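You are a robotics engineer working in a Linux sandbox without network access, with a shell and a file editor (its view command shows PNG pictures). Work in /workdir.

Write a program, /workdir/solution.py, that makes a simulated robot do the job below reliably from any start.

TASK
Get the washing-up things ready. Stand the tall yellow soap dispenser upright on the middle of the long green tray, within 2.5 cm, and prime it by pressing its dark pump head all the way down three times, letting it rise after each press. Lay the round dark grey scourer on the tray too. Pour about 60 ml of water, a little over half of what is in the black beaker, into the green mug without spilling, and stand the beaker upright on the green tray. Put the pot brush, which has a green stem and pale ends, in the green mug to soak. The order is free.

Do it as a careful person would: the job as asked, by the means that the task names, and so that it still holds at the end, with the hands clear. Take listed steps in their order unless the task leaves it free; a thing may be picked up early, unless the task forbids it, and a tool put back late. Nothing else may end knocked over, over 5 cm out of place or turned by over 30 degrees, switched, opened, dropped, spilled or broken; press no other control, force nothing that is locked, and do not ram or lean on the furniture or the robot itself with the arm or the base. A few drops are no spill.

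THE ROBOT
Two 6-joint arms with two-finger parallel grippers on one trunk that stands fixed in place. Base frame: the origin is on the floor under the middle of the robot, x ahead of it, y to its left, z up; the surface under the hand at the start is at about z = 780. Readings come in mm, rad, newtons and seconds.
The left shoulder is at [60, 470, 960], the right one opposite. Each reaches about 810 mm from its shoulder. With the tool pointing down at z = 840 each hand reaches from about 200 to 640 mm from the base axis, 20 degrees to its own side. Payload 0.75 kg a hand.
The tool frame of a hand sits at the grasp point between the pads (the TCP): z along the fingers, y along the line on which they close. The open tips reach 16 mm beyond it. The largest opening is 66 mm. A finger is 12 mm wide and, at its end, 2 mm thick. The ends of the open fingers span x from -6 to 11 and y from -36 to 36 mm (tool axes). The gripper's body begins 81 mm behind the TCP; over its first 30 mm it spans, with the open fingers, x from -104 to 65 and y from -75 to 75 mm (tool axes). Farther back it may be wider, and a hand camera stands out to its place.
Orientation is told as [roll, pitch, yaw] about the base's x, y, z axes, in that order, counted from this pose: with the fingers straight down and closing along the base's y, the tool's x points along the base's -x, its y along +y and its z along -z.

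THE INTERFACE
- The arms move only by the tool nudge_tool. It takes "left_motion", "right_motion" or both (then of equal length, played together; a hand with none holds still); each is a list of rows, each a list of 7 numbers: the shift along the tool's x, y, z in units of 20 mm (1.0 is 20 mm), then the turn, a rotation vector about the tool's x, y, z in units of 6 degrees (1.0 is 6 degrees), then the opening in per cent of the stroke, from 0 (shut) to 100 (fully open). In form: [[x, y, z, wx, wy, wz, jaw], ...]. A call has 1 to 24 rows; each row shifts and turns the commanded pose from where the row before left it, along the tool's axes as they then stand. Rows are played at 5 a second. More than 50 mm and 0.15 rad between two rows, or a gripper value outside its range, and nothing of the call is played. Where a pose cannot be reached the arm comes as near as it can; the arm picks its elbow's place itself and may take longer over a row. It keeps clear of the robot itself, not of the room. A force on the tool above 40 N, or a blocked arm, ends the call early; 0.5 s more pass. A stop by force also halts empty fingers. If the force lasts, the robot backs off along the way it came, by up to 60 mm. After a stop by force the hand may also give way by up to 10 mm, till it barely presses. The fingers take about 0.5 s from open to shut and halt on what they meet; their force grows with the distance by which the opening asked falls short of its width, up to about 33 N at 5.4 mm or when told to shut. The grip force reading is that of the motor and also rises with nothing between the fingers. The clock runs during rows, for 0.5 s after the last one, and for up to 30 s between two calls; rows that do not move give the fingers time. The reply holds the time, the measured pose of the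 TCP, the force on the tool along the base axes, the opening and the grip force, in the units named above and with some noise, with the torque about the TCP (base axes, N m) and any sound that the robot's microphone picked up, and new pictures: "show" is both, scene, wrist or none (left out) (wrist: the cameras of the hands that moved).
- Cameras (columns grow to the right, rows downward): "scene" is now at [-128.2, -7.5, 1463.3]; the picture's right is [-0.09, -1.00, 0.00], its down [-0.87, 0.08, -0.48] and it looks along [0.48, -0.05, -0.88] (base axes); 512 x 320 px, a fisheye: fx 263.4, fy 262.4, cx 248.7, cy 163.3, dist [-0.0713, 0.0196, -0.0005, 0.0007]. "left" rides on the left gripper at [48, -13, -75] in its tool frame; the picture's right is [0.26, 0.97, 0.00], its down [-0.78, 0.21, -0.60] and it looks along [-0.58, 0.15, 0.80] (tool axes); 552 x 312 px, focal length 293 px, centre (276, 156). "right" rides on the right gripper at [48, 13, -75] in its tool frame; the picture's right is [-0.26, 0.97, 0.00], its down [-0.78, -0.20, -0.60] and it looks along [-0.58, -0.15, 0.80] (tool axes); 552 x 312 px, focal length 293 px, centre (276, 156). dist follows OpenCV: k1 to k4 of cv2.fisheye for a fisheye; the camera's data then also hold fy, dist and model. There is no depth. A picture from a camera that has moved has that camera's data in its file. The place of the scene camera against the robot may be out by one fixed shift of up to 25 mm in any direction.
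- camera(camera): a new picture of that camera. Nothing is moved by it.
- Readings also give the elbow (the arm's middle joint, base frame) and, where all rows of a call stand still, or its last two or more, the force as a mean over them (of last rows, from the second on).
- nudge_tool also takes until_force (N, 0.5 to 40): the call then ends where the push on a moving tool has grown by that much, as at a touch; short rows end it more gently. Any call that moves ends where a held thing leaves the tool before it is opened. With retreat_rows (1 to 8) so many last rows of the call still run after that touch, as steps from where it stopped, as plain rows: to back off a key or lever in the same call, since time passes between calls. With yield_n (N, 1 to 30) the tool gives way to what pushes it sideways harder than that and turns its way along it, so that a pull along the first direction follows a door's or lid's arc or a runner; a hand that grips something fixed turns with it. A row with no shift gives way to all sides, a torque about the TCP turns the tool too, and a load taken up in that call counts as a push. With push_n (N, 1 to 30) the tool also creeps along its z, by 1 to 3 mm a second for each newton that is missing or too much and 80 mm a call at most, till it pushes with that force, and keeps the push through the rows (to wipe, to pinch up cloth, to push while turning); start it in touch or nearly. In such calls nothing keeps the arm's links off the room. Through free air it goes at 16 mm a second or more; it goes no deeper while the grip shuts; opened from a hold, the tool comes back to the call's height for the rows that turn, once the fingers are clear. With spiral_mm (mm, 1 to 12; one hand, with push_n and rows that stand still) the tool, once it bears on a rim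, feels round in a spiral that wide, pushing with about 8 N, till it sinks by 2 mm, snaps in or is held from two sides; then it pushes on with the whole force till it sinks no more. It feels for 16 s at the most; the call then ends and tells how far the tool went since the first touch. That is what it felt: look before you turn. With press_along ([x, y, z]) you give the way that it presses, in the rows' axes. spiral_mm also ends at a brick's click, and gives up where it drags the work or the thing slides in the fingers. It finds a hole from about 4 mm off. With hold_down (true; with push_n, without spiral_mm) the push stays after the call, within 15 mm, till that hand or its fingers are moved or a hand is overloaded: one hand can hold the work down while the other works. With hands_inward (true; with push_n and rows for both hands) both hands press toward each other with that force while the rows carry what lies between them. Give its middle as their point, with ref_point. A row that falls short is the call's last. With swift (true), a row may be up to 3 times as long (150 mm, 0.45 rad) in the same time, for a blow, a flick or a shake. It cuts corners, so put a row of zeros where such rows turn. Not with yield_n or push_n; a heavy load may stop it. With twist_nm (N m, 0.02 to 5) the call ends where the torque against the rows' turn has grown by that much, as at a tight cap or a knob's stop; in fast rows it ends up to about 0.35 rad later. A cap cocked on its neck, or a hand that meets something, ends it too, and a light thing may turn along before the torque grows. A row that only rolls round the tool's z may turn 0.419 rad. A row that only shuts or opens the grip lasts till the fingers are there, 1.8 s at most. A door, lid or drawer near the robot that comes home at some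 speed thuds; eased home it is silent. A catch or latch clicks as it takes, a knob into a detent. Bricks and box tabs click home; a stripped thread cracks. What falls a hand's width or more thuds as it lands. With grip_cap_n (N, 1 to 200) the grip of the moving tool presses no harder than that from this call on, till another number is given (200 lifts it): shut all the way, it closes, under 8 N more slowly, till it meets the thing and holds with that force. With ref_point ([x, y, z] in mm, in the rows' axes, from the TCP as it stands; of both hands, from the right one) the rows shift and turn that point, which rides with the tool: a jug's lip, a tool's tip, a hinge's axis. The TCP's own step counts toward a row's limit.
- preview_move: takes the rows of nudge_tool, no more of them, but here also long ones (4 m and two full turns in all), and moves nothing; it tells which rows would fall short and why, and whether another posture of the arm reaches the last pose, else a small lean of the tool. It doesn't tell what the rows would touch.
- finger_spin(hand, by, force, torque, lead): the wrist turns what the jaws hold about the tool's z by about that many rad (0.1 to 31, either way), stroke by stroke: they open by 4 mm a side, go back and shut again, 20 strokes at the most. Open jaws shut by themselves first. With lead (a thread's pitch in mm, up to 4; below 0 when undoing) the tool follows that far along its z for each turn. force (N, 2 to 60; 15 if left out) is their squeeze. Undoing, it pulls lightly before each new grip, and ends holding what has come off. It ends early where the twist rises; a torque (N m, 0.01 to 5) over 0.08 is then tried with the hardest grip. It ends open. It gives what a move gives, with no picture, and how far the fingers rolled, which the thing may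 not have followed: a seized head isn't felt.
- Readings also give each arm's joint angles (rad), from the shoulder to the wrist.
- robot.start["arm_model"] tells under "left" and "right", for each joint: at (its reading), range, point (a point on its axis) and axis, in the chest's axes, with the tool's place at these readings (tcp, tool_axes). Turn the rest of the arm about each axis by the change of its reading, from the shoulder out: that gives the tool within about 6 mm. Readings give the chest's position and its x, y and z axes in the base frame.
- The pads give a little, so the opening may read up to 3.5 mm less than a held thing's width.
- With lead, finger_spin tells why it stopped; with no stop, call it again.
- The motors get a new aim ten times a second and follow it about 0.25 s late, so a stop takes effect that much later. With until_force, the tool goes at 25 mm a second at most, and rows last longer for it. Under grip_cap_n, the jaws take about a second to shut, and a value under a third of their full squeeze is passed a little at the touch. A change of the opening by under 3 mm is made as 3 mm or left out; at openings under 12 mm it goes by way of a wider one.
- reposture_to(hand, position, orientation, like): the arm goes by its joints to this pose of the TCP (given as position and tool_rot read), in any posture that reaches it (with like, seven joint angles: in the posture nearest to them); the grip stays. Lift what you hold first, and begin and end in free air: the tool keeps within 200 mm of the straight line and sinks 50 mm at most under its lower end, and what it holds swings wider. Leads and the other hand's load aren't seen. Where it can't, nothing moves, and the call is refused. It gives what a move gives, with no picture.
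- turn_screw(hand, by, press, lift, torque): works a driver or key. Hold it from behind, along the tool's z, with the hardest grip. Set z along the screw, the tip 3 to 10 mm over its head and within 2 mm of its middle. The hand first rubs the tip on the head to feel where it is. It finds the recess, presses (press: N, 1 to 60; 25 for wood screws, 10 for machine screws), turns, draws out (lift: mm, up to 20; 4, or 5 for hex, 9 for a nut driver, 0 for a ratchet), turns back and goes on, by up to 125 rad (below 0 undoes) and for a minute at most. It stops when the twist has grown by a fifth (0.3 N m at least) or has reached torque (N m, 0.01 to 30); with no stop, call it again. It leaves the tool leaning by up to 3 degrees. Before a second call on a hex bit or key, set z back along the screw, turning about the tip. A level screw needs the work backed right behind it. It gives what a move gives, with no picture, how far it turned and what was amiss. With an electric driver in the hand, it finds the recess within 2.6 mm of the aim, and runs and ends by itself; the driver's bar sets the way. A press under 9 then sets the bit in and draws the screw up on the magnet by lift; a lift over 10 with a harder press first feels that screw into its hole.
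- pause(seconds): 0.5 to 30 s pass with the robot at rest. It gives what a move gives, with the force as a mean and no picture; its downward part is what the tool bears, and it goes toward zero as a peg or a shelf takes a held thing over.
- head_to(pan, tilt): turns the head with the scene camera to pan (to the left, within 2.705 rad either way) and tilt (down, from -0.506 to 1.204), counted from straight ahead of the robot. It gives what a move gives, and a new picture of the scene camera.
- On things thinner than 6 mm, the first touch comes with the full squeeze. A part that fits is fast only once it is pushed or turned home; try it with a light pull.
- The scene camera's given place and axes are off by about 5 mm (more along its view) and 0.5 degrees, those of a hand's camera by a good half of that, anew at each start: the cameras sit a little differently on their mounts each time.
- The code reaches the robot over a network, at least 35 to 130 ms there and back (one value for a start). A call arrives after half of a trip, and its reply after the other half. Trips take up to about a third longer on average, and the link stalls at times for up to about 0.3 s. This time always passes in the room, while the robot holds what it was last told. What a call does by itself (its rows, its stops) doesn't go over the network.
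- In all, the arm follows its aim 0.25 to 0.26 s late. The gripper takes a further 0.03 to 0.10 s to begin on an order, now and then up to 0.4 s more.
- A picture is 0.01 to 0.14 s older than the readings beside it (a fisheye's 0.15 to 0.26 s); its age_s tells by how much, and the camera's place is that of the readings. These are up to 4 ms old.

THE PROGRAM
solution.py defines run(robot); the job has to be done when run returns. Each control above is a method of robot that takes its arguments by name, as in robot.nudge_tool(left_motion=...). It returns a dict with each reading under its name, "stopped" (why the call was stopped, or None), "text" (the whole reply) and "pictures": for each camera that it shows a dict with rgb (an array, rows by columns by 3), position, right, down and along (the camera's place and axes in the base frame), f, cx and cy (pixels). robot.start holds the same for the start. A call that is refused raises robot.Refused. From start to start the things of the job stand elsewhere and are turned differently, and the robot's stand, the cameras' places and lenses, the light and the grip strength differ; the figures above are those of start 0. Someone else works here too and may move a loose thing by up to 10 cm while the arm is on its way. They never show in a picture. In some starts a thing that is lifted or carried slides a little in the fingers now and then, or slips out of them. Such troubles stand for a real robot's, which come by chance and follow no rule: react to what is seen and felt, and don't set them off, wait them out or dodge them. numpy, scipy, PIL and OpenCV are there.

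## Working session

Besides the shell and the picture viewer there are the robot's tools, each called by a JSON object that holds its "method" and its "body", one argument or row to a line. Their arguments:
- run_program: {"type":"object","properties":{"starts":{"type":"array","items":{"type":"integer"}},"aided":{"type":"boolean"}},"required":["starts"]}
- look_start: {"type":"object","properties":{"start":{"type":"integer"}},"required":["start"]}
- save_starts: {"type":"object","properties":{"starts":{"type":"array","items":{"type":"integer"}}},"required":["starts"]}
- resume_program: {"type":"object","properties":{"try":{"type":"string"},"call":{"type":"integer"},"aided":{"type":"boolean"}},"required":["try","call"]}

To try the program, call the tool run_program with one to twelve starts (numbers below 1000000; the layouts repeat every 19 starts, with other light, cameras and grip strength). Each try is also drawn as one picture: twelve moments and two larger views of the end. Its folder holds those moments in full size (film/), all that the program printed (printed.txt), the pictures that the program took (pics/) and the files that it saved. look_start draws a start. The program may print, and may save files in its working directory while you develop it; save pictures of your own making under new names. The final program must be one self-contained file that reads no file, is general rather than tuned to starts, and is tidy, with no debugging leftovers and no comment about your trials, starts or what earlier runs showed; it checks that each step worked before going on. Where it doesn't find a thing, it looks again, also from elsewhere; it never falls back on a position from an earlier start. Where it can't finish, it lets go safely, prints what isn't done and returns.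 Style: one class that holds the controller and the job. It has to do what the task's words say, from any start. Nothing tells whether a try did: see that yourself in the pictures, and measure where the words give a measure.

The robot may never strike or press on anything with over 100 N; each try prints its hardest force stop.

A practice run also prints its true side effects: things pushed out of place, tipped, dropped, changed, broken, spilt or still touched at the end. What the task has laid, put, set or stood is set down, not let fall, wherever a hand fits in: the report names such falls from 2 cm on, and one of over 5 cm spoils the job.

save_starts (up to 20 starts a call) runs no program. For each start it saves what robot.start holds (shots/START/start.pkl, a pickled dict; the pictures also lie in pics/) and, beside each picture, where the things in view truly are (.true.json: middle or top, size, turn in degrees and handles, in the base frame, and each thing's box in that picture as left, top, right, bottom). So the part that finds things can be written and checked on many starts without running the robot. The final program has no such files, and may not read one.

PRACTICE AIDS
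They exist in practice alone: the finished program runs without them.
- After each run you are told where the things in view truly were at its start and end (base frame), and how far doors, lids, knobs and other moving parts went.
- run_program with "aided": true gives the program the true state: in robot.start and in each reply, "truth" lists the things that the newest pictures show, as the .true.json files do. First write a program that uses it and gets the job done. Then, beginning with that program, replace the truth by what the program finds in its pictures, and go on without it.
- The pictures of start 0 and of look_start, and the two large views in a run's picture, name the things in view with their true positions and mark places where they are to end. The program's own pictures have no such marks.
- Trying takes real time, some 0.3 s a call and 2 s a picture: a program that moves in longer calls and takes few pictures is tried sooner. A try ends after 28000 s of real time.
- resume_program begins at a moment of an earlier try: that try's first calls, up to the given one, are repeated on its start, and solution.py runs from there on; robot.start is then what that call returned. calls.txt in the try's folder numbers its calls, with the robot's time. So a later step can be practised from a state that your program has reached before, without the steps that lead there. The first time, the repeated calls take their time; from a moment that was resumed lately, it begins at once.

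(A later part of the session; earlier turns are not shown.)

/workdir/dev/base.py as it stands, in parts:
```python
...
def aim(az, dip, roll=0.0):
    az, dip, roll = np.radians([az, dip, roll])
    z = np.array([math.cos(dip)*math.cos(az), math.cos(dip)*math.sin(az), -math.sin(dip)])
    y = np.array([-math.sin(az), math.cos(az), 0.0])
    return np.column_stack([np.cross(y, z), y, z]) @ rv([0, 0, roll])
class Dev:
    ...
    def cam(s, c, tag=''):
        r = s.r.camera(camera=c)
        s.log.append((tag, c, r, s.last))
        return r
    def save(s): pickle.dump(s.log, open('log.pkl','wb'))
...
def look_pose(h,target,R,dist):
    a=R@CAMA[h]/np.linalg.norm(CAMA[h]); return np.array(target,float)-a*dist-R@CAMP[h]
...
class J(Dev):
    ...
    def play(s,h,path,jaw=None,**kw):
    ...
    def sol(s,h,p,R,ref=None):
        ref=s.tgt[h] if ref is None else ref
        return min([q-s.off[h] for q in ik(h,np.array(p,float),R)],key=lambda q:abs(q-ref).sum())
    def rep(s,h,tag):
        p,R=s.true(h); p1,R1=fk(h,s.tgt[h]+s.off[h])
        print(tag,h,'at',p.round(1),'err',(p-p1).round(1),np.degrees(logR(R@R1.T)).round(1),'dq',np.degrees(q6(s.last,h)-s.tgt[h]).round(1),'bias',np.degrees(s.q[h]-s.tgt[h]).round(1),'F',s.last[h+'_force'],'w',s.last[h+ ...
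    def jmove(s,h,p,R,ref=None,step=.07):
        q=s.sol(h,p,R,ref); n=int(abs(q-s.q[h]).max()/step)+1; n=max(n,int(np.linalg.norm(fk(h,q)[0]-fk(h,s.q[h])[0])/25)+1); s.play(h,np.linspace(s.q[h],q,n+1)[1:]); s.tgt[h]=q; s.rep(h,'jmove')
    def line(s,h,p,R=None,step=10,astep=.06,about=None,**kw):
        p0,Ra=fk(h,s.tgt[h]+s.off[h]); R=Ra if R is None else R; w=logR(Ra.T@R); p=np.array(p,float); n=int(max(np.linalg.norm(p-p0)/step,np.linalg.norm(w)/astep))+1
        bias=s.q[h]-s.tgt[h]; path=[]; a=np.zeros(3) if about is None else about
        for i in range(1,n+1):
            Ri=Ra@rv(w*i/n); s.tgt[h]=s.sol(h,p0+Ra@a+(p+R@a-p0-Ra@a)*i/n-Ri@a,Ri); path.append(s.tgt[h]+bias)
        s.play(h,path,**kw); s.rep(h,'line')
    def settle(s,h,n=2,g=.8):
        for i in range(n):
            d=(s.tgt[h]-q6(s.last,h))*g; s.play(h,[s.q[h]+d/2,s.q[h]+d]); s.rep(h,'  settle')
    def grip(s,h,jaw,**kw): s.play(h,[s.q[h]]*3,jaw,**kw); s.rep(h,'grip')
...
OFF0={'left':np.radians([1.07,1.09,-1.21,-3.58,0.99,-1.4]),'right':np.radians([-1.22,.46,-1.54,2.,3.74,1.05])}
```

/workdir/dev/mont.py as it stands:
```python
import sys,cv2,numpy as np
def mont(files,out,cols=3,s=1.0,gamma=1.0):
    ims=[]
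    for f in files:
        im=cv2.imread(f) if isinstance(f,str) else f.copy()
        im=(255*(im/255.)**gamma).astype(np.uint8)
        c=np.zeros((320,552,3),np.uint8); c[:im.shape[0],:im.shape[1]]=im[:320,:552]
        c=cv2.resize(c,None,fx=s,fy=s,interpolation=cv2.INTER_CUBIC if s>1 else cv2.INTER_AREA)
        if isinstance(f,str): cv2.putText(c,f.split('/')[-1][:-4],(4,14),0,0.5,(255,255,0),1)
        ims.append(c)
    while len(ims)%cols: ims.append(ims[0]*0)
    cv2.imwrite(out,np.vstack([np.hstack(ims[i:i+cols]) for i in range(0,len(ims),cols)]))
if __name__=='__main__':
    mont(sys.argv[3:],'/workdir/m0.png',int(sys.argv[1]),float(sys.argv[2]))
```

```bash
cd /workdir; ls runs/007_start0/pics | grep png | tr '\n' ' '; cat runs/007_start0/printed.txt | cut -c1-220 | sed -n 20,90p
```

```text
000_left.png 000_right.png 000_scene.png 001_scene.png 007_left.png 009_left.png 011_left.png 014_left.png 016_left.png 018_left.png 027_left.png 031_left.png 036_left.png 038_left.png 041_left.png 045_scene.png 047_right.png 057_right.png 062_right.png 067_right.png 072_right.png 073_scene.png 074_left.png 078_right.png 083_right.png 088_right.png 110_left.png 112_right.png   settle left at [431.2  49.5 817.5] err [ 0.2  0.5 -0.5] [ 0.3 -0.2 -0. ] dq [ 0.  -0.  -0.  -0.2 -0.3  0.1] bias [ 0.1  0.6 -0.7 -1.1 -0.2  1.1] F [-10.7, 7.8, 6.5] w 66.0 0.1 t 35.3
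  settle left at [431.3  49.2 816.9] err [ 0.3  0.2 -1.1] [0.3 0.2 0.1] dq [ 0.   0.1 -0.2 -0.9 -0.3  1. ] bias [ 0.   0.6 -0.7 -0.9 -0.   1. ] F [-7.9, 8.5, 6.1] w 66.0 0.1 t 36.4
grip left at [431.9  48.4 817.9] err [ 0.9 -0.6 -0.1] [0.2 0.4 0.2] dq [ 0.   0.1 -0.5 -1.7 -0.3  2.1] bias [ 0.   0.6 -0.7 -0.9 -0.   1. ] F [-10.8, 9.5, 6.0] w 53.3 33.2 t 37.8
line left at [429.4  50.9 825.2] err [ -1.6   1.9 -22.8] [1.6 2.  0.1] dq [-0.1  2.7 -0.8 -1.6  0.1  1.8] bias [ 0.   0.6 -0.7 -0.9 -0.   1. ] F [7.2, -3.2, -11.6] w 53.3 32.9 t 39.9
line left at [432.7  51.2 915.6] err [  1.7   2.2 -27.4] [2.  1.8 0.6] dq [-0.1  2.9 -0.1 -0.6 -0.6  0.6] bias [ 0.   0.6 -0.7 -0.9 -0.   1. ] F [-1.8, 0.9, -10.2] w 53.3 33.1 t 42.6
  settle left at [430.5  49.  940.1] err [-0.5  0.  -2.9] [ 0.2  0.5 -0.2] dq [-0.1  0.3 -0.1 -0.2  0.5  0.2] bias [ 0.1 -1.7 -0.6 -0.5  0.4  0.6] F [1.2, -1.9, -9.7] w 53.3 32.8 t 43.6
  settle left at [432.   48.6 945.1] err [ 1.  -0.4  2.1] [-0.2 -0.1 -0. ] dq [-0.1 -0.1 -0.3 -0.   0.2  0.1] bias [ 0.2 -1.9 -0.5 -0.3  0.   0.4] F [8.8, -8.0, -6.2] w 53.3 33.1 t 44.7
[{'name': 'beaker', 'centre': [432.0, 49.0, 949.0], 'size': [64.0, 61.0, 85.0], 'yaw': -144.0, 'tilt': 1, 'foot_top_z': [906.0, 993.0]}]
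jmove right at [ 172.2 -219.9 1014. ] err [ 3.4 -1.6 -2.7] [-1.5 -0.3 -0.2] dq [-0.2  0.9 -0.3 -0.9  0.8  0.1] bias [0. 0. 0. 0. 0. 0.] F [5.5, 11.8, 4.6] w 66.0 0.0 t 49.0
line left at [318.5  -2.9 930.4] err [ 2.5 -3.2  7.4] [-0.5 -0.7  0.2] dq [ 0.2 -0.3 -0.9 -1.1 -0.3  1.2] bias [ 0.2 -1.9 -0.5 -0.3  0.   0.4] F [10.3, -13.4, -5.0] w 53.3 32.8 t 52.3
  settle left at [315.4  -2.1 928.3] err [-0.6 -2.4  5.3] [-0.6 -0.6 -0.5] dq [ 0.2 -0.3 -0.3  0.4  0.1 -0.7] bias [ 0.1 -1.7  0.2  0.6  0.3 -0.5] F [8.4, -12.6, -3.9] w 53.3 33.2 t 53.3
line left at [313.1  19.9 918.6] err [-1.4  2.8 13.1] [-1.1 -0.4 -0.3] dq [-0.2 -2.   0.9  0.6  0.2 -0.8] bias [ 0.1 -1.7  0.2  0.6  0.3 -0.5] F [-10.0, 15.7, -3.4] w 53.3 32.6 t 56.1
  settle left at [313.6  17.8 909. ] err [-0.9  0.7  3.5] [-0.2 -0.1 -0.1] dq [ 0.  -0.5  0.2  0.   0.2 -0.1] bias [ 0.2 -0.1 -0.5  0.1  0.1  0.1] F [-9.9, 15.6, -2.1] w 53.3 33.2 t 57.1
line left at [313.8  22.8 901. ] err [-0.2 -0.3  4.1] [-0.3 -0.4 -0. ] dq [ 0.1 -0.5  0.1 -0.2 -0.1  0.1] bias [ 0.2 -0.1 -0.5  0.1  0.1  0.1] F [-11.2, 17.2, -5.0] w 53.3 32.6 t 59.1
  settle left at [313.   22.1 899.3] err [-1.  -1.   2.4] [-0.1 -0.2 -0.1] dq [ 0.2 -0.2 -0.1 -0.2  0.1  0.1] bias [ 0.2  0.4 -0.6  0.2  0.2  0. ] F [-6.7, 13.2, -0.7] w 53.3 32.9 t 60.1
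tilt 40 left at [313.3  21.6 899.9] err [-0.7 -1.5  3. ] [-0.2 -0.3 -0.1] dq [ 0.2 -0.2 -0.2 -0.2  0.1  0.1] bias [ 0.2  0.4 -0.6  0.2  0.2  0. ] F [-6.8, 10.5, -0.9] w 53.3 32.6 t 62.7
[([314.0, 20.0, 902.0], 39)]
line left at [313.3  24.5 898.2] err [-0.5 -0.6 -0.3] [-0.3 -0.1  0. ] dq [ 0.1 -0.2  0.4  0.  -0.5  0.1] bias [ 0.2  0.4 -0.6  0.2  0.2  0. ] F [-11.7, 21.9, -4.6] w 53.3 32.9 t 64.4
  settle left at [313.6  24.7 898.7] err [-0.2 -0.4  0.2] [0.3 0.1 0.1] dq [ 0.1  0.2 -0.5 -0.1  0.5  0.2] bias [ 0.1  0.5 -0.9  0.2  0.6 -0.1] F [-9.9, 15.8, -1.9] w 53.3 32.7 t 65.4
tilt 50 left at [313.9  24.2 899.3] err [ 0.1 -0.9  0.7] [0.2 0.  0.1] dq [ 0.1  0.2 -0.6 -0.1  0.5  0.2] bias [ 0.1  0.5 -0.9  0.2  0.6 -0.1] F [-6.3, 10.2, -2.2] w 53.3 32.9 t 67.9
[([314.0, 22.0, 902.0], 49)]
line left at [313.4  25.9 901.3] err [-0.4  0.5  0.8] [ 0.1 -0.   0.1] dq [ 0.  -0.2  0.1 -0.   0.1  0.1] bias [ 0.1  0.5 -0.9  0.2  0.6 -0.1] F [-12.6, 22.7, -5.3] w 53.3 33.0 t 69.0
  settle left at [314.   24.9 899.6] err [ 0.2 -0.5 -0.8] [ 0.1  0.  -0. ] dq [ 0.   0.2 -0.3 -0.   0.1 -0. ] bias [ 0.1  0.6 -1.   0.2  0.5 -0.2] F [-12.1, 20.9, -5.5] w 53.3 32.7 t 70.0
tilt 54 left at [314.3  24.3 900.8] err [ 0.5 -1.1  0.3] [ 0.  -0.1  0.1] dq [ 0.   0.2 -0.5 -0.   0.3  0.1] bias [ 0.1  0.6 -1.   0.2  0.5 -0.2] F [-8.4, 16.2, -3.2] w 53.3 32.8 t 72.6
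[([315.0, 22.0, 903.0], 53)]
line left at [313.6  24.8 901.2] err [-0.2 -0.6 -0.2] [-0.3  0.2 -0.3] dq [-0.1 -0.   0.   0.3 -0.2 -0.4] bias [ 0.1  0.6 -1.   0.2  0.5 -0.2] F [-12.4, 23.9, -4.9] w 53.3 33.2 t 73.7
  settle left at [314.   25.  901.9] err [ 0.2 -0.5  0.5] [0.1 0.2 0.1] dq [-0.1  0.3 -0.6  0.2  0.5 -0. ] bias [ 0.1  0.6 -1.  -0.   0.7  0.2] F [-12.2, 21.8, -4.4] w 53.3 32.8 t 74.7
tilt 58 left at [313.5  24.8 900.9] err [-0.2 -0.6 -0.5] [0.3 0.1 0. ] dq [ 0.1  0.4 -0.6  0.   0.5  0. ] bias [ 0.1  0.6 -1.  -0.   0.7  0.2] F [-5.3, 10.4, -1.0] w 53.3 32.5 t 77.3
[([314.0, 22.0, 904.0], 57)]
line left at [313.6  25.  902.8] err [-0.2 -0.2 -0.5] [0.1 0.1 0.4] dq [-0.   0.2 -0.2  0.1  0.2  0.3] bias [ 0.1  0.6 -1.  -0.   0.7  0.2] F [-13.5, 26.1, -4.9] w 53.3 32.7 t 78.8
  settle left at [314.4  25.  902.9] err [ 0.6 -0.2 -0.4] [ 0.4 -0.1  0.2] dq [ 0.   0.5 -0.7 -0.2  0.6  0.2] bias [ 0.1  0.5 -0.8 -0.1  0.5 -0.1] F [-7.3, 14.1, -1.2] w 53.3 32.1 t 79.8
tilt 62 left at [314.5  24.8 903.2] err [ 0.7 -0.4 -0.1] [ 0.3 -0.1  0.2] dq [ 0.   0.5 -0.8 -0.2  0.6  0.2] bias [ 0.1  0.5 -0.8 -0.1  0.5 -0.1] F [-5.6, 10.7, -0.8] w 53.3 32.2 t 82.3
[([316.0, 21.0, 906.0], 61)]
line left at [313.6  23.8 905.1] err [-0.2 -0.9 -0.1] [0.  0.1 0.2] dq [ 0.   0.3 -0.6  0.1  0.4  0.2] bias [ 0.1  0.5 -0.8 -0.1  0.5 -0.1] F [-15.1, 28.4, -6.0] w 53.3 32.6 t 83.4
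  settle left at [314.8  23.7 903.4] err [ 1.  -1.  -1.8] [ 0.  -0.1 -0.1] dq [ 0.   0.5 -0.5 -0.1  0.  -0.1] bias [ 0.1  0.2 -0.3 -0.2  0.2 -0.2] F [7.4, -14.0, 4.1] w 53.0 32.3 t 84.4
tilt 66 left at [314.6  24.  902.9] err [ 0.8 -0.7 -2.3] [ 0.1 -0.1 -0.1] dq [ 0.   0.5 -0.4 -0.1  0.  -0.1] bias [ 0.1  0.2 -0.3 -0.2  0.2 -0.2] F [5.9, -10.7, 3.4] w 53.0 31.9 t 87.0
[([316.0, 20.0, 905.0], 65)]
line left at [313.5  23.7 881.8] err [ -0.5   0.6 -15.2] [ 1.9  0.2 -0.5] dq [ 0.3  2.  -0.6 -0.9  0.3  0.1] bias [ 0.1  0.2 -0.3 -0.2  0.2 -0.2] F [12.0, -19.0, -2.4] w 53.0 32.0 t 90.1
  settle left at [313.1  22.9 893.7] err [-0.9 -0.2 -3.2] [0.3 0.2 0. ] dq [ 0.1  0.4 -0.1  0.   0.1  0.1] bias [-0.1 -1.4  0.2  0.5 -0.1 -0.3] F [10.7, -19.6, -2.4] w 53.0 32.4 t 91.1
tilt 40 left at [313.7  23.8 894.1] err [-0.2  0.7 -2.8] [0.3 0.2 0.1] dq [-0.   0.3  0.   0.   0.1  0.1] bias [-0.1 -1.4  0.2  0.5 -0.1 -0.3] F [9.7, -17.3, -3.4] w 53.0 32.1 t 93.7
[([314.0, 22.0, 898.0], 37)]
line left at [314.9  -0.5 921.6] err [-1.1 -0.8 -1.4] [ 0.1 -0.1 -0.2] dq [ 0.2  0.2  0.   0.2 -0.1 -0.4] bias [-0.1 -1.4  0.2  0.5 -0.1 -0.3] F [12.1, -15.3, -6.1] w 53.0 32.4 t 98.0
  settle left at [316.4   0.3 922.3] err [ 0.4  0.1 -0.7] [-0.1  0.   0.2] dq [-0.   0.1  0.1  0.7 -0.2 -0.5] bias [-0.3 -1.6  0.1  0.3 -0.   0. ] F [8.8, -12.4, -8.9] w 53.0 32.7 t 99.0
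line left at [428.5  52.2 950.3] err [-2.5  3.2  7.3] [-0.8  0.  -0.1] dq [-0.3 -1.3  0.9  1.4  0.5 -1.1] bias [-0.3 -1.6  0.1  0.3 -0.   0. ] F [-7.7, 6.6, -3.0] w 53.0 32.0 t 102.2
line left at [438.   46.9 861. ] err [ 7.  -2.1 23. ] [-1.9 -1.4  0.7] dq [-0.3 -2.1 -0.3  0.2  0.   0.4] bias [-0.3 -1.6  0.1  0.3 -0.   0. ] F [3.0, -1.9, 4.0] w 53.0 32.4 t 105.0
  settle left at [432.4  49.1 841.5] err [1.4 0.1 3.5] [-0.4 -0.6  0.1] dq [-0.1 -0.3  0.2  1.4  0.  -1.6] bias [ 0.   0.1  0.4  0.1 -0.  -0.3] F [3.6, -1.8, 3.2] w 53.0 32.4 t 106.0
line left at [431.6  50.1 835.4] err [0.6 1.1 1.4] [-0.1 -0.3  0.2] dq [-0.1 -0.3  0.3  0.9 -0.1 -0.9] bias [ 0.   0.1  0.4  0.1 -0.  -0.3] F [-0.6, 0.7, 1.8] w 53.0 32.1 t 107.3
line left at [431.1  50.7 830.8] err [0.1 1.7 0.8] [ 0.1 -0.1  0.2] dq [-0.1 -0.3  0.3  0.3 -0.1 -0.3] bias [ 0.   0.1  0.4  0.1 -0.  -0.3] F [-2.0, 1.4, 4.2] w 53.0 32.2 t 108.5
line left at [431.4  50.9 827.4] err [0.4 1.9 1.4] [ 0.1 -0.1  0.3] dq [-0.1 -0.4  0.3  0.1 -0.3 -0.1] bias [ 0.   0.1  0.4  0.1 -0.  -0.3] F [-2.9, 1.5, 4.5] w 53.0 32.6 t 109.7
line left at [431.1  50.7 823.7] err [0.1 1.7 1.7] [ 0.  -0.   0.2] dq [-0.1 -0.4  0.4  0.  -0.1  0. ] bias [ 0.   0.1  0.4  0.1 -0.  -0.3] F [-1.5, 1.1, 5.3] w 53.0 32.3 t 110.9
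line left at [431.   50.8 819.9] err [0.  1.8 1.9] [ 0.1 -0.1  0.2] dq [-0.1 -0.5  0.4  0.  -0.2 -0.1] bias [ 0.   0.1  0.4  0.1 -0.  -0.3] F [-1.7, 1.3, 5.4] w 53.0 31.6 t 112.1
line left at [431.5  50.  819. ] err [0.5 1.  5. ] [-0.4 -0.2  0.3] dq [-0.1 -0.7  0.4  0.5 -0.  -0.3] bias [ 0.   0.1  0.4  0.1 -0.  -0.3] F [-3.5, 3.5, 7.4] w 53.0 32.4 t 113.3
line left at [431.2  49.4 818.3] err [0.2 0.4 8.3] [-0.5 -0.3  0.1] dq [-0.1 -1.1  0.5 -0.1  0.1  0.2] bias [ 0.   0.1  0.4  0.1 -0.  -0.3] F [-7.9, 6.4, 10.0] w 53.0 32.7 t 114.5
grip left at [431.1  50.1 813.8] err [0.1 1.1 3.8] [-0.2 -0.3  0.1] dq [-0.1 -0.6  0.4  0.3  0.  -0.4] bias [ 0.   0.1  0.4  0.1 -0.  -0.3] F [-4.2, 5.8, 6.0] w 66.0 0.0 t 115.9
line left at [404.7 105.5 856. ] err [ -3.3  -0.3 -13.4] [0.9 1.  0. ] dq [ 0.4  1.6  0.1  1.2 -0.3 -1. ] bias [ 0.   0.1  0.4  0.1 -0.  -0.3] F [12.1, -10.3, -7.1] w 66.0 0.0 t 118.3
line left at [392.4 141.7 952.5] err [-1.3  0.4 -9.1] [0.5 0.6 0.1] dq [ 0.1  0.8  0.6  1.1 -0.5 -1.1] bias [ 0.   0.1  0.4  0.1 -0.  -0.3] F [13.4, -9.7, -4.0] w 66.0 0.1 t 120.9
jmove left at [383.4  92.3 946.6] err [0.2 0.5 3.2] [-0.8 -0.1  0.2] dq [-0.2 -0.7  0.6  0.4 -0.5 -0. ] bias [0. 0. 0. 0. 0. 0.] F [-16.2, 19.1, -6.0] w 66.0 0.1 t 125.5
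!! stopped stopped in row 18 (right hand): the force on the tool passed its limit at 40 N (the readings are from after the stop) (hand on the other arm); the commanded pose is now the measured one
jmove right at [279.  -65.8 961.8] err [ 0.3 -5.7 28.6] [ 2.  -3.1 -0.4] dq [ 0.2 -4.8  2.3 -1.5 -0.8  0.8] bias [0. 0. 0. 0. 0. 0.] F [10.8, 20.3, 8.1] w 66.0 0.1 t 130.0
```

```bash
cd /workdir; P=runs/007_start0/pics; python3 - <<'E'
import cv2,numpy as np
P='/workdir/runs/007_start0/pics/'
ims=[]
for n in ['057','062','067','072','078','088']:
    im=cv2.imread(P+n+'_right.png'); im=im[30:250,150:400]; im=(255*(im/255.)**0.7).astype(np.uint8)
    im=cv2.resize(im,None,fx=2.2,fy=2.2,interpolation=cv2.INTER_CUBIC); cv2.putText(im,n,(4,14),0,.5,(255,255,0),1); ims.append(im)
cv2.imwrite('/workdir/m0.png',np.vstack([np.hstack(ims[:3]),np.hstack(ims[3:])]))
E
```

```text
(no output)
```

View /workdir/m0.png

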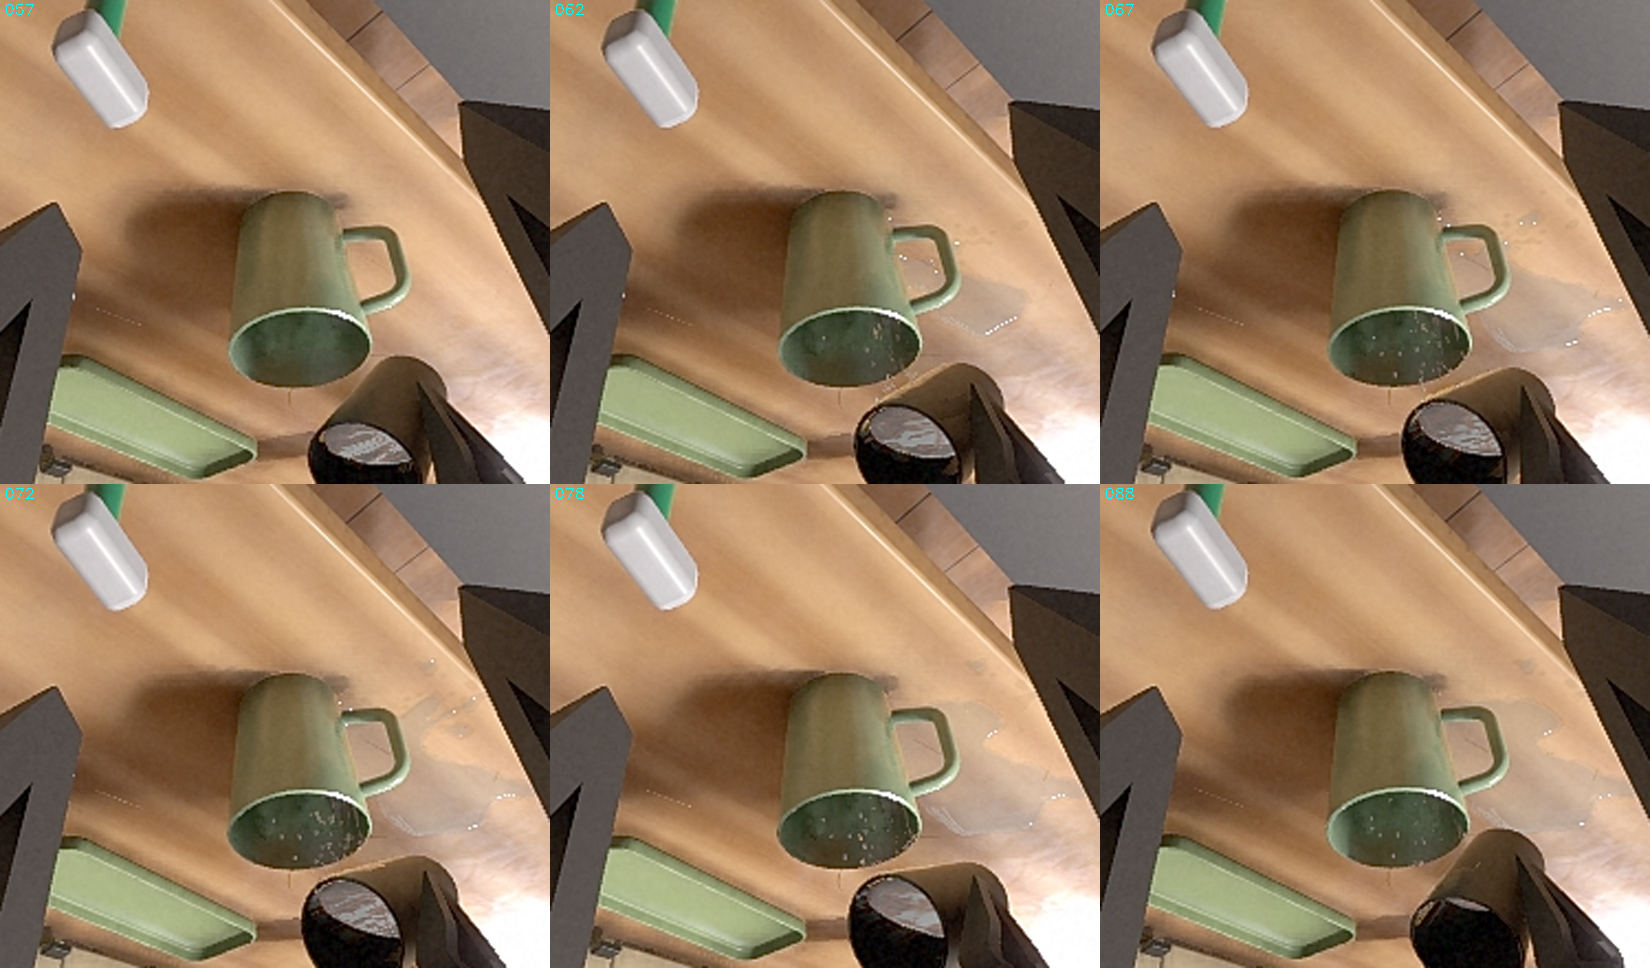

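```bash
cd /workdir; python3 - <<'E'
import cv2,numpy as np
P='/workdir/runs/007_start0/pics/'
ims=[]
for n in ['062','067','072','083']:
    im=cv2.imread(P+n+'_right.png'); im=im[150:260,245:375]; im=(255*(im/255.)**0.6).astype(np.uint8)
    im=cv2.resize(im,None,fx=5,fy=5,interpolation=cv2.INTER_CUBIC); cv2.putText(im,n,(4,14),0,.5,(255,255,0),1); ims.append(im)
cv2.imwrite('/workdir/m0.png',np.vstack([np.hstack(ims[:2]),np.hstack(ims[2:])]))
E
python3 dev/mont.py 2 1.3 runs/007_start0/pics/074_left.png runs/007_start0/pics/112_right.png runs/007_start0/pics/110_left.png runs/007_start0/pics/038_left.png; cp m0.png m1.png; python3 - <<'E'
import cv2,numpy as np
P='/workdir/runs/007_start0/pics/'
ims=[]
for n in ['062','067','072','083']:
    im=cv2.imread(P+n+'_right.png'); im=im[150:260,245:375]; im=(255*(im/255.)**0.6).astype(np.uint8)
    im=cv2.resize(im,None,fx=4,fy=4,interpolation=cv2.INTER_CUBIC); cv2.putText(im,n,(4,14),0,.5,(255,255,0),1); ims.append(im)
cv2.imwrite('/workdir/m0.png',np.vstack([np.hstack(ims[:2]),np.hstack(ims[2:])]))
E
```

```text
(no output)
```

View /workdir/m0.png

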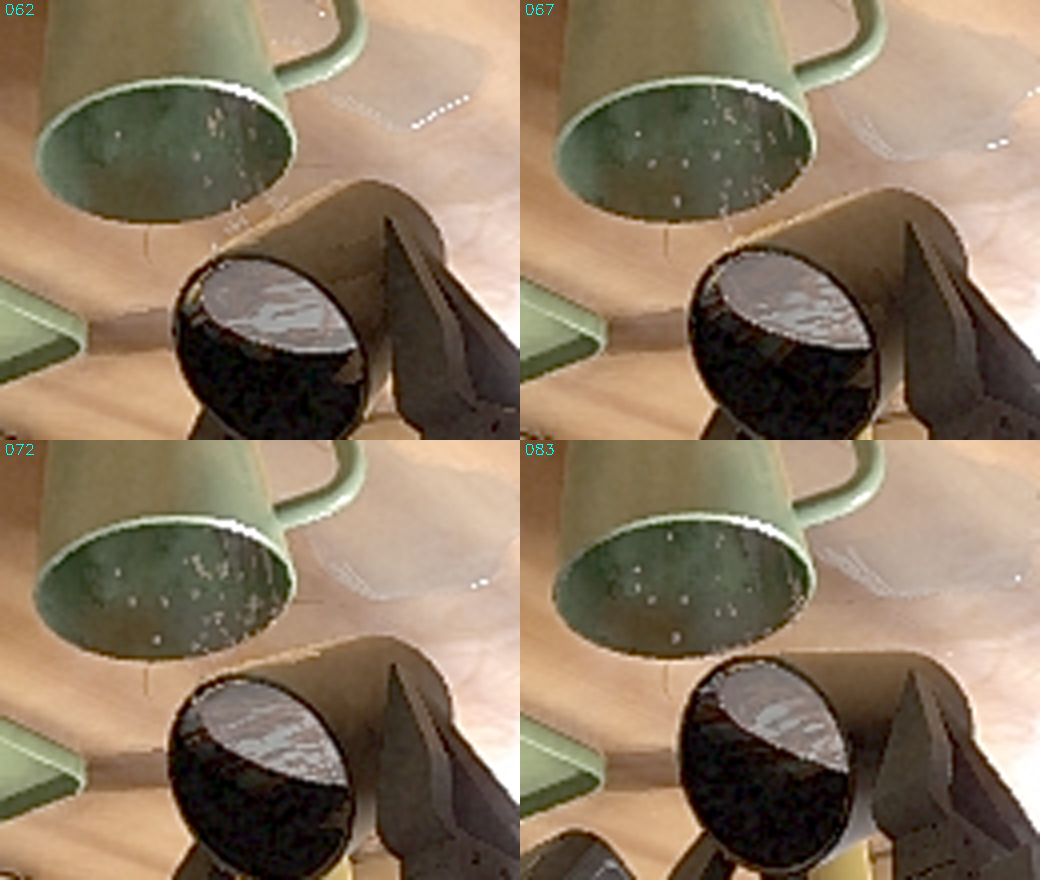

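View /workdir/m1.png

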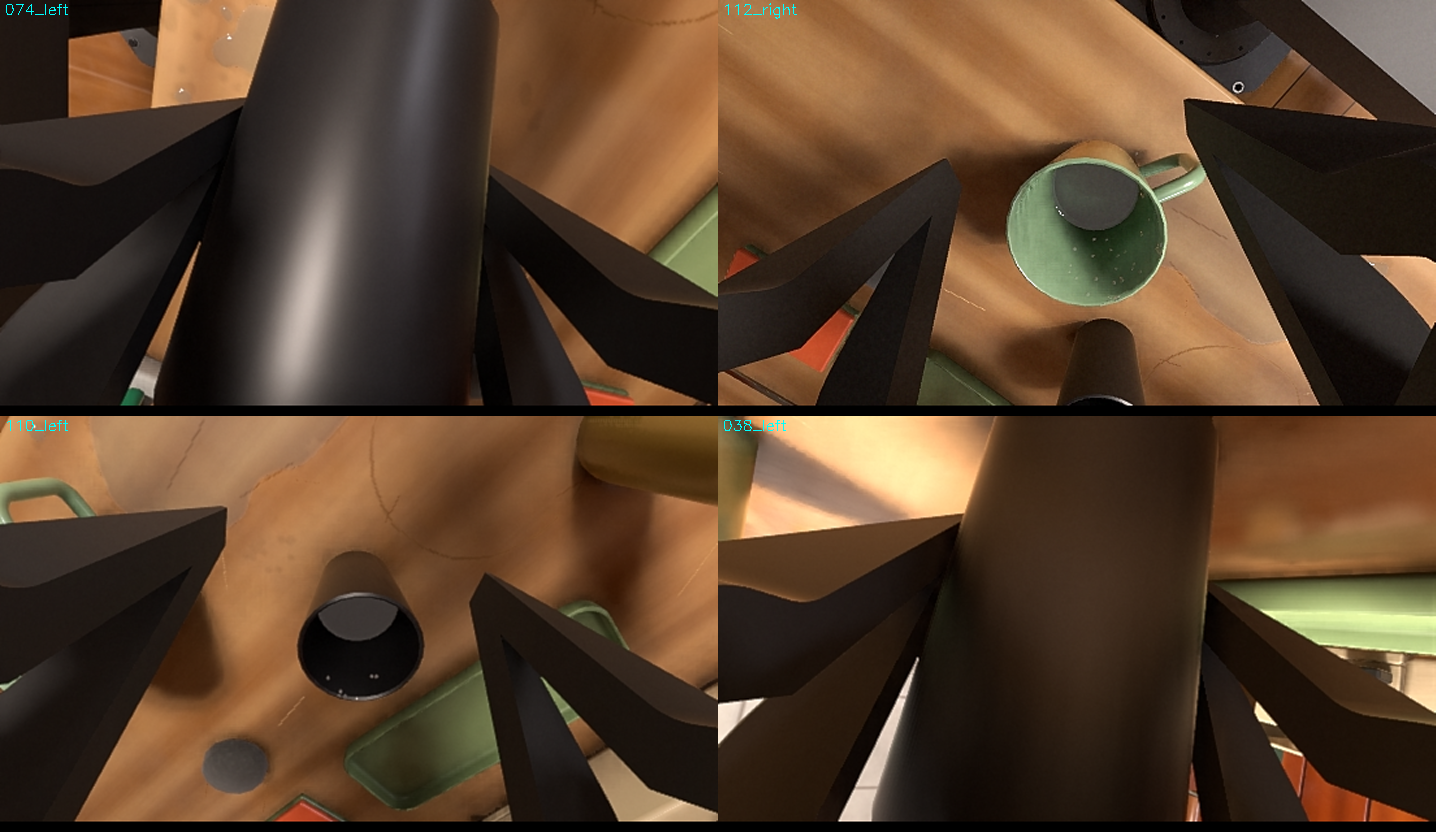

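```bash
cd /workdir
cat > dev/e5.py <<'E'
def pour(d,h,mug,lip,az,plan):
    # plan: list of (tilt, lip ahead of centre, lip above rim, extra shoulder bias deg), one row each
    u=aim(az,0)[:,2]; path=[]; bias=d.q[h]-d.tgt[h]
    for t,a,H,b2 in plan:
        Rt=aim(az,40+t); d.tgt[h]=d.sol(h,mug+[0,0,95+H]+u*a-Rt@lip,Rt); path.append(d.tgt[h]+bias+np.radians([0,b2,0,0,0,0]))
    d.play(h,path); d.rep(h,'pour')
def height(t,a,clear=9):
    phi=math.radians(90-t-4.4); return min((a+40)*math.tan(phi),85*math.sin(phi))+clear/math.cos(phi)
def run(robot):
    d = J(robot,OFF0); h='left'
    b=np.array([431,49,780.]); mug=np.array([306+13.9,-39-5.6,780.])
    R=aim(-50-18,40); g=b+[0,0,38]
    lip=R.T@(np.array([0,0,47.])+aim(-68,0)[:,2]*31); az=-85; u=aim(az,0)[:,2]
    A=0
    if robot.start['t']<1:
        robot.head_to(pan=0.0, tilt=0.85)
        d.jmove(h,look_pose(h,b+[0,0,50],aim(-60,115),200),aim(-60,115)); d.cam(h,'level')
        d.jmove(h,g-R[:,2]*130+[0,0,90],R)
        d.line(h,g-R[:,2]*80); d.settle(h,2)
        d.line(h,g-R[:,2]*35); d.settle(h,2)
        d.line(h,g,step=6); d.settle(h,2)
        d.grip(h,0)
        d.line(h,g+[0,0,30],step=5)
        d.line(h,g+[0,0,125]); d.settle(h)
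        for t,H in ((0,105),(25,85),(33,height(33,A))):
            Rt=aim(az,40+t); d.line(h,mug+[0,0,95+H]+u*A-Rt@lip,Rt,about=lip,astep=.04); d.settle(h,1)
        d.settle(h,1)
        pickle.dump((d.q,d.tgt,d.jaw),open('/workdir/dev/state5.pkl','wb')); d.last=robot.pause(seconds=1); print('RESUME HERE')
    else: d.q,d.tgt,d.jaw=pickle.load(open('/workdir/dev/state5.pkl','rb'))
    A,up,T,dwell,down=json.load(open('/workdir/dev/pour.json'))
    if A: Rt=aim(az,73); d.line(h,mug+[0,0,95+height(33,A)]+u*A-Rt@lip,Rt,about=lip,step=4); d.last=robot.pause(seconds=1)
    ts=list(np.arange(T,33,-up)[::-1])+[T]*dwell; plan=[(t,A,height(t,A),0) for t in ts]
    plan+=[(t,A,height(t,A),-2.7) for t in np.arange(T-down,25,-down)]
    print(len(plan)); pour(d,h,mug,lip,az,plan)
    d.last=robot.pause(seconds=1)
    Rt=aim(az,40); d.line(h,mug+[0,0,95+110]-Rt@lip,Rt,about=lip,astep=.04)
    d.line(h,[400,200,980],R)
    d.jmove('right',look_pose('right',mug+[0,0,20],aim(50,122),230),aim(50,122)); d.cam('right','mug'); d.cam('scene')
    d.save()
E
cat dev/base.py dev/e5.py > solution.py; echo '[0,4,72,0,7]' > dev/pour.json
```

```text
(no output)
```

{"method": "run_program", "body": {
  "starts": [0],
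  "aided": true
}}

```text
start 0: the program crashed; ended at 1 s after 1 calls; force stops 0; side effects: none; picture: runs/008_start0/film.png
truly, at the start (base frame, mm): soap dispenser middle [476.0, 229.0, 887.0], turned 54.0 degrees; sponge tray middle [587.0, 39.0, 788.0], turned -96.0 degrees; soap pump middle [490.0, 219.0, 1024.0], slid to -0.0 (shut 0.0, open 14.0); steel scourer middle [471.0, -138.0, 793.0], turned 129.0 degrees; beaker middle [431.0, 49.0, 823.0], turned -144.0 degrees; tea mug middle [306.0, -39.0, 828.0], turned 158.0 degrees; pot brush middle [238.0, -229.0, 839.0], turned -111.0 degrees; small pot middle [350.0, -750.0, 818.0], turned -90.0 degrees
truly, at the end (base frame, mm): soap dispenser middle [476.0, 229.0, 887.0], turned 54.0 degrees; sponge tray middle [587.0, 39.0, 788.0], turned -96.0 degrees; soap pump middle [490.0, 219.0, 1024.0], slid to -0.0 (shut 0.0, open 14.0); steel scourer middle [471.0, -138.0, 793.0], turned 129.0 degrees; beaker middle [431.0, 49.0, 823.0], turned -144.0 degrees; tea mug middle [306.0, -39.0, 828.0], turned 158.0 degrees; pot brush middle [238.0, -229.0, 839.0], turned -111.0 degrees; small pot middle [350.0, -750.0, 818.0], turned -90.0 degrees
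truly, parts that move: soap pump slides from 0 (shut) to 14 (open) mm: -0 at the start, -0 to -0 on the way, -0 at the end
Traceback (most recent call last):
  File "solution.py", line 127, in run
    d.jmove(h,look_pose(h,b+[0,0,50],aim(-60,115),200),aim(-60,115)); d.cam(h,'level')
    ~~~~~~~^^^^^^^^^^^^^^^^^^^^^^^^^^^^^^^^^^^^^^^^^^^^^^^^^^^^^^^^^
  File "solution.py", line 98, in jmove
    q=s.sol(h,p,R,ref); n=int(abs(q-s.q[h]).max()/step)+1; n=max(n,int(np.linalg.norm(fk(h,q)[0]-fk(h,s.q[h])[0])/25)+1); s.play(h,np.linspace(s.q[h],q,n+1)[1:]); s.tgt[h]=q; s.rep(h,'jmove')
  File "solution.py", line 93, in sol
    return min([q-s.off[h] for q in ik(h,np.array(p,float),R)],key=lambda q:abs(q-ref).sum())
ValueError: min() iterable argument is empty
```

```bash
cd /workdir; sed -i 's/aim(-60,115),200),aim(-60,115)/aim(-60,100),220),aim(-60,100)/; s/aim(50,122),230),aim(50,122)/aim(50,112),230),aim(50,112)/' dev/e5.py; cat dev/base.py dev/e5.py > solution.py
```

```text
(no output)
```

{"method": "run_program", "body": {
  "starts": [0],
  "aided": true
}}

```text
start 0: the program crashed; ended at 43 s after 26 calls; force stops 0; side effects: cup black is still touched; cup black does not stay where it was left; picture: runs/009_start0/film.png
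truly, at the start (base frame, mm): soap dispenser middle [476.0, 229.0, 887.0], turned 54.0 degrees; sponge tray middle [587.0, 39.0, 788.0], turned -96.0 degrees; soap pump middle [490.0, 219.0, 1024.0], slid to -0.0 (shut 0.0, open 14.0); steel scourer middle [471.0, -138.0, 793.0], turned 129.0 degrees; beaker middle [431.0, 49.0, 823.0], turned -144.0 degrees; tea mug middle [306.0, -39.0, 828.0], turned 158.0 degrees; pot brush middle [238.0, -229.0, 839.0], turned -111.0 degrees; small pot middle [350.0, -750.0, 818.0], turned -90.0 degrees
truly, at the end (base frame, mm): soap dispenser middle [476.0, 229.0, 887.0], turned 54.0 degrees; sponge tray middle [587.0, 39.0, 788.0], turned -96.0 degrees; soap pump middle [490.0, 219.0, 1024.0], slid to -0.0 (shut 0.0, open 14.0); steel scourer middle [471.0, -138.0, 793.0], turned 129.0 degrees; beaker middle [318.0, 4.0, 924.0], turned -163.0 degrees; tea mug middle [306.0, -39.0, 828.0], turned 158.0 degrees; pot brush middle [238.0, -229.0, 839.0], turned -111.0 degrees; chilli pouch middle [580.0, -190.0, 790.0], turned 0.0 degrees; kelp pouch middle [580.0, -190.0, 783.0], turned 0.0 degrees; table stove knob middle [686.0, -35.0, 822.0], turned to 0.0 degrees (shut 0.0, open 150.0); small pot middle [350.0, -750.0, 818.0], turned -90.0 degrees
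truly, parts that move: soap pump slides from 0 (shut) to 14 (open) mm: -0 at the start, -0 to -0 on the way, -0 at the end; cartridge lock lever slides from 0 (shut) to 28 (open) mm: 27.7 at the start, 27.7 to 27.7 on the way, 27.7 at the end; table stove knob turns from 0 (shut) to 150 (open) degrees: 0 at the start, 0 to 0 on the way, 0 at the end; cartridge cover turns from 0 (shut) to 115 (open) degrees: -0 at the start, -0 to -0 on the way, -0 at the end
-11.3] w 53.3 32.4 t 28.0
  settle left at [430.9  48.3 938.2] err [-0.1 -0.7 -4.8] [0.3 0.5 0.1] dq [ 0.1  0.6 -0.1 -0.2 -0.   0.5] bias [ 0.2 -1.1 -1.  -0.   0.1  0.2] F [-1.4, -0.7, -10.6] w 53.3 33.3 t 29.0
  settle left at [431.   48.1 939.8] err [-0.  -0.9 -3.2] [0.2 0.4 0.1] dq [ 0.1  0.5 -0.3 -0.4  0.1  0.7] bias [ 0.2 -1.5 -0.9  0.2  0.1 -0.2] F [-0.1, -0.3, -9.1] w 53.3 32.8 t 30.0
line left at [321.5 -17.5 943.1] err [ 4.3 -3.7 10.1] [-1.1 -1.2 -0. ] dq [-0.1 -0.3 -1.   0.2 -0.2 -0.6] bias [ 0.2 -1.5 -0.9  0.2  0.1 -0.2] F [9.9, -12.3, -4.2] w 53.3 33.1 t 33.4
  settle left at [318.9 -14.8 938.5] err [ 1.7 -1.   5.5] [-0.5 -0.3  0.1] dq [-0.1 -0.3 -0.3  0.   0.   0.1] bias [ 0.2 -1.2 -0.1 -0.   0.3  0.4] F [7.8, -9.8, -2.7] w 53.3 33.0 t 34.4
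line left at [315.1   5.8 941.4] err [-0.7  2.6 10.9] [-1.  -0.5 -0. ] dq [-0.1 -1.7  0.8  0.2 -0.2 -0.3] bias [ 0.2 -1.2 -0.1 -0.   0.3  0.4] F [-10.8, 15.7, -4.8] w 53.3 32.7 t 37.3
  settle left at [315.6   4.6 933.7] err [-0.1  1.4  3.2] [ 0.1 -0.2  0.2] dq [ 0.  -0.5  0.1 -0.4  0.2  0.5] bias [ 0.4  0.1 -0.8 -0.2  0.4  0.6] F [-10.3, 16.8, -4.0] w 53.3 33.1 t 38.3
line left at [314.7   5.4 924. ] err [-0.7 -1.4  4.4] [-0.  -0.3  0.3] dq [ 0.3 -0.3 -0.5 -0.5  0.4  0.9] bias [ 0.4  0.1 -0.8 -0.2  0.4  0.6] F [-10.7, 17.2, -4.8] w 53.3 33.3 t 39.7
  settle left at [314.5   5.  922.1] err [-0.9 -1.8  2.5] [ 0.1 -0.3 -0.2] dq [ 0.3  0.  -0.6 -0.4  0.5  0.3] bias [ 0.1  0.3 -0.4  0.2  0.1 -0.1] F [-4.0, 6.4, 1.2] w 53.3 33.0 t 40.7
  settle left at [317.9   5.1 920.9] err [ 2.5 -1.7  1.3] [-0.5 -0.2 -0.2] dq [-0.2  0.1 -0.4  0.3 -0.2 -0.5] bias [-0.1  0.3  0.   0.6 -0.3 -0.4] F [1.0, -2.0, 4.8] w 53.3 33.2 t 41.7
RESUME HERE
16
Traceback (most recent call last):
  File "solution.py", line 144, in run
    print(len(plan)); pour(d,h,mug,lip,az,plan)
                      ~~~~^^^^^^^^^^^^^^^^^^^^^
  File "solution.py", line 115, in pour
    Rt=aim(az,40+t); d.tgt[h]=d.sol(h,mug+[0,0,95+H]+u*a-Rt@lip,Rt); path.append(d.tgt[h]+bias+np.radians([0,b2,0,0,0,0]))
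                              ~~~~~^^^^^^^^^^^^^^^^^^^^^^^^^^^^^^^^
  File "solution.py", line 93, in sol
    return min([q-s.off[h] for q in ik(h,np.array(p,float),R)],key=lambda q:abs(q-ref).sum())
ValueError: min() iterable argument is empty
```

```bash
cd /workdir; tail -3 runs/009_start0/calls.txt | cut -c1-150; echo '[0,4,67,3,7]' > dev/pour.json
```

```text
24 40.7 s nudge_tool
25 41.7 s nudge_tool
26 43.3 s pause
```

{"method": "resume_program", "body": {
  "try": "009_start0",
  "call": 26
}}

```text
start 0: the program crashed; ended at 43 s after 1 calls; force stops 0; side effects: cup black is still touched; cup black does not stay where it was left; picture: runs/010_start0/film.png
truly, at the start (base frame, mm): soap dispenser middle [476.0, 229.0, 887.0], turned 54.0 degrees; sponge tray middle [587.0, 39.0, 788.0], turned -96.0 degrees; soap pump middle [490.0, 219.0, 1024.0], slid to -0.0 (shut 0.0, open 14.0); steel scourer middle [471.0, -138.0, 793.0], turned 129.0 degrees; beaker middle [431.0, 49.0, 823.0], turned -144.0 degrees; tea mug middle [306.0, -39.0, 828.0], turned 158.0 degrees; pot brush middle [238.0, -229.0, 839.0], turned -111.0 degrees; small pot middle [350.0, -750.0, 818.0], turned -90.0 degrees
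truly, at the end (base frame, mm): soap dispenser middle [476.0, 229.0, 887.0], turned 54.0 degrees; sponge tray middle [587.0, 39.0, 788.0], turned -96.0 degrees; soap pump middle [490.0, 219.0, 1024.0], slid to -0.0 (shut 0.0, open 14.0); steel scourer middle [471.0, -138.0, 793.0], turned 129.0 degrees; beaker middle [318.0, 4.0, 924.0], turned -163.0 degrees; tea mug middle [306.0, -39.0, 828.0], turned 158.0 degrees; pot brush middle [238.0, -229.0, 839.0], turned -111.0 degrees; chilli pouch middle [580.0, -190.0, 790.0], turned 0.0 degrees; cartridge lock lever middle [683.0, 11.0, 806.0], slid to 27.7 (shut 0.0, open 28.0); table stove knob middle [686.0, -35.0, 822.0], turned to 0.0 degrees (shut 0.0, open 150.0); small pot middle [350.0, -750.0, 818.0], turned -90.0 degrees
truly, parts that move: soap pump slides from 0 (shut) to 14 (open) mm: -0 at the start, -0 to -0 on the way, -0 at the end; cartridge lock lever slides from 0 (shut) to 28 (open) mm: 27.7 at the start, 27.7 to 27.7 on the way, 27.7 at the end; table stove knob turns from 0 (shut) to 150 (open) degrees: 0 at the start, 0 to 0 on the way, 0 at the end; cartridge cover turns from 0 (shut) to 115 (open) degrees: -0 at the start, -0 to -0 on the way, -0 at the end
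17
Traceback (most recent call last):
  File "solution.py", line 144, in run
    print(len(plan)); pour(d,h,mug,lip,az,plan)
                      ~~~~^^^^^^^^^^^^^^^^^^^^^
  File "solution.py", line 116, in pour
    d.play(h,path); d.rep(h,'pour')
    ~~~~~~^^^^^^^^
  File "solution.py", line 85, in play
    s.last=s.r.nudge_tool(**{h+'_motion':rows[i:i+24]},**kw)
           ~~~~~~~~~~~~~~^^^^^^^^^^^^^^^^^^^^^^^^^^^^^^^^^^^
Refused: row 13 steps farther than a row can; nothing moved
```

```bash
cd /workdir; sed -i 's/d.play(h,path); d.rep(h,.pour.)/d.play(h,path,swift=True); d.rep(h,"pour")/' dev/e5.py; cat dev/base.py dev/e5.py > solution.py
```

```text
(no output)
```

{"method": "resume_program", "body": {
  "try": "009_start0",
  "call": 26
}}

```text
start 0: the program ran to its end; ended at 63 s after 7 calls; force stops 0; side effects: cup black is still touched; picture: runs/011_start0/film.png
truly, at the start (base frame, mm): soap dispenser middle [476.0, 229.0, 887.0], turned 54.0 degrees; sponge tray middle [587.0, 39.0, 788.0], turned -96.0 degrees; soap pump middle [490.0, 219.0, 1024.0], slid to -0.0 (shut 0.0, open 14.0); steel scourer middle [471.0, -138.0, 793.0], turned 129.0 degrees; beaker middle [431.0, 49.0, 823.0], turned -144.0 degrees; tea mug middle [306.0, -39.0, 828.0], turned 158.0 degrees; pot brush middle [238.0, -229.0, 839.0], turned -111.0 degrees; small pot middle [350.0, -750.0, 818.0], turned -90.0 degrees
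truly, at the end (base frame, mm): soap dispenser middle [476.0, 229.0, 887.0], turned 54.0 degrees; sponge tray middle [587.0, 39.0, 788.0], turned -96.0 degrees; soap pump middle [490.0, 219.0, 1024.0], slid to -0.0 (shut 0.0, open 14.0); steel scourer middle [471.0, -138.0, 793.0], turned 129.0 degrees; beaker middle [400.0, 200.0, 993.0], turned -144.0 degrees; tea mug middle [306.0, -40.0, 828.0], turned 158.0 degrees; pot brush middle [238.0, -229.0, 839.0], turned -111.0 degrees; steel rice bowl middle [545.0, 435.0, 808.0], turned -90.0 degrees; chilli pouch middle [580.0, -190.0, 790.0], turned 0.0 degrees; kelp pouch middle [580.0, -190.0, 783.0], turned 0.0 degrees; water jug middle [350.0, 510.0, 845.0], turned -90.0 degrees; rice measure middle [540.0, 570.0, 815.0], turned -90.0 degrees
truly, parts that move: soap pump slides from 0 (shut) to 14 (open) mm: -0 at the start, -0 to -0 on the way, -0 at the end; table stove knob turns from 0 (shut) to 150 (open) degrees: 0 at the start, 0 to 0 on the way, 0 at the end
17
pour left at [315.8   5.2 926.9] err [ 0.3 -1.2  5.9] [-0.6 -0.4  0.1] dq [ 0.1 -0.5 -0.2 -0.1 -0.   0.2] bias [-0.1 -2.4  0.   0.6 -0.3 -0.4] F [11.9, -19.3, -0.2] w 53.3 32.9 t 47.3
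line left at [319.4 -14.6 946.4] err [ 2.2 -0.9  8.4] [-0.9 -0.8 -0.1] dq [-0.1 -0.6 -0.2  0.5 -0.  -0.8] bias [-0.1 -2.4  0.   0.6 -0.3 -0.4] F [11.6, -15.4, -5.5] w 53.3 32.5 t 52.3
line left at [403.1 199.6 990.1] err [ 3.1 -0.4 10.1] [-1.2 -1.6  0.4] dq [-0.2 -0.9 -0.2  1.6 -0.3 -1.4] bias [-0.1 -2.4  0.   0.6 -0.3 -0.4] F [14.4, -8.0, -4.0] w 53.3 32.3 t 57.7
jmove right at [280.7 -66.4 928.9] err [ 1.9 -6.3 -4.3] [-1.4 -0.3  0.1] dq [-0.2 -0.1  1.3 -1.  -0.1 -0.2] bias [0. 0. 0. 0. 0. 0.] F [-11.1, -21.1, -2.7] w 66.0 0.0 t 62.3
```

```bash
cd /workdir; ls runs/011_start0/pics/*.png; python3 dev/mont.py 2 1.3 runs/009_start0/pics/*003_left.png $(ls runs/011_start0/pics/*_right.png | tail -1) $(ls runs/011_start0/pics/*_scene.png | tail -1)
```

```text
runs/011_start0/pics/043_right.png
runs/011_start0/pics/044_scene.png
```

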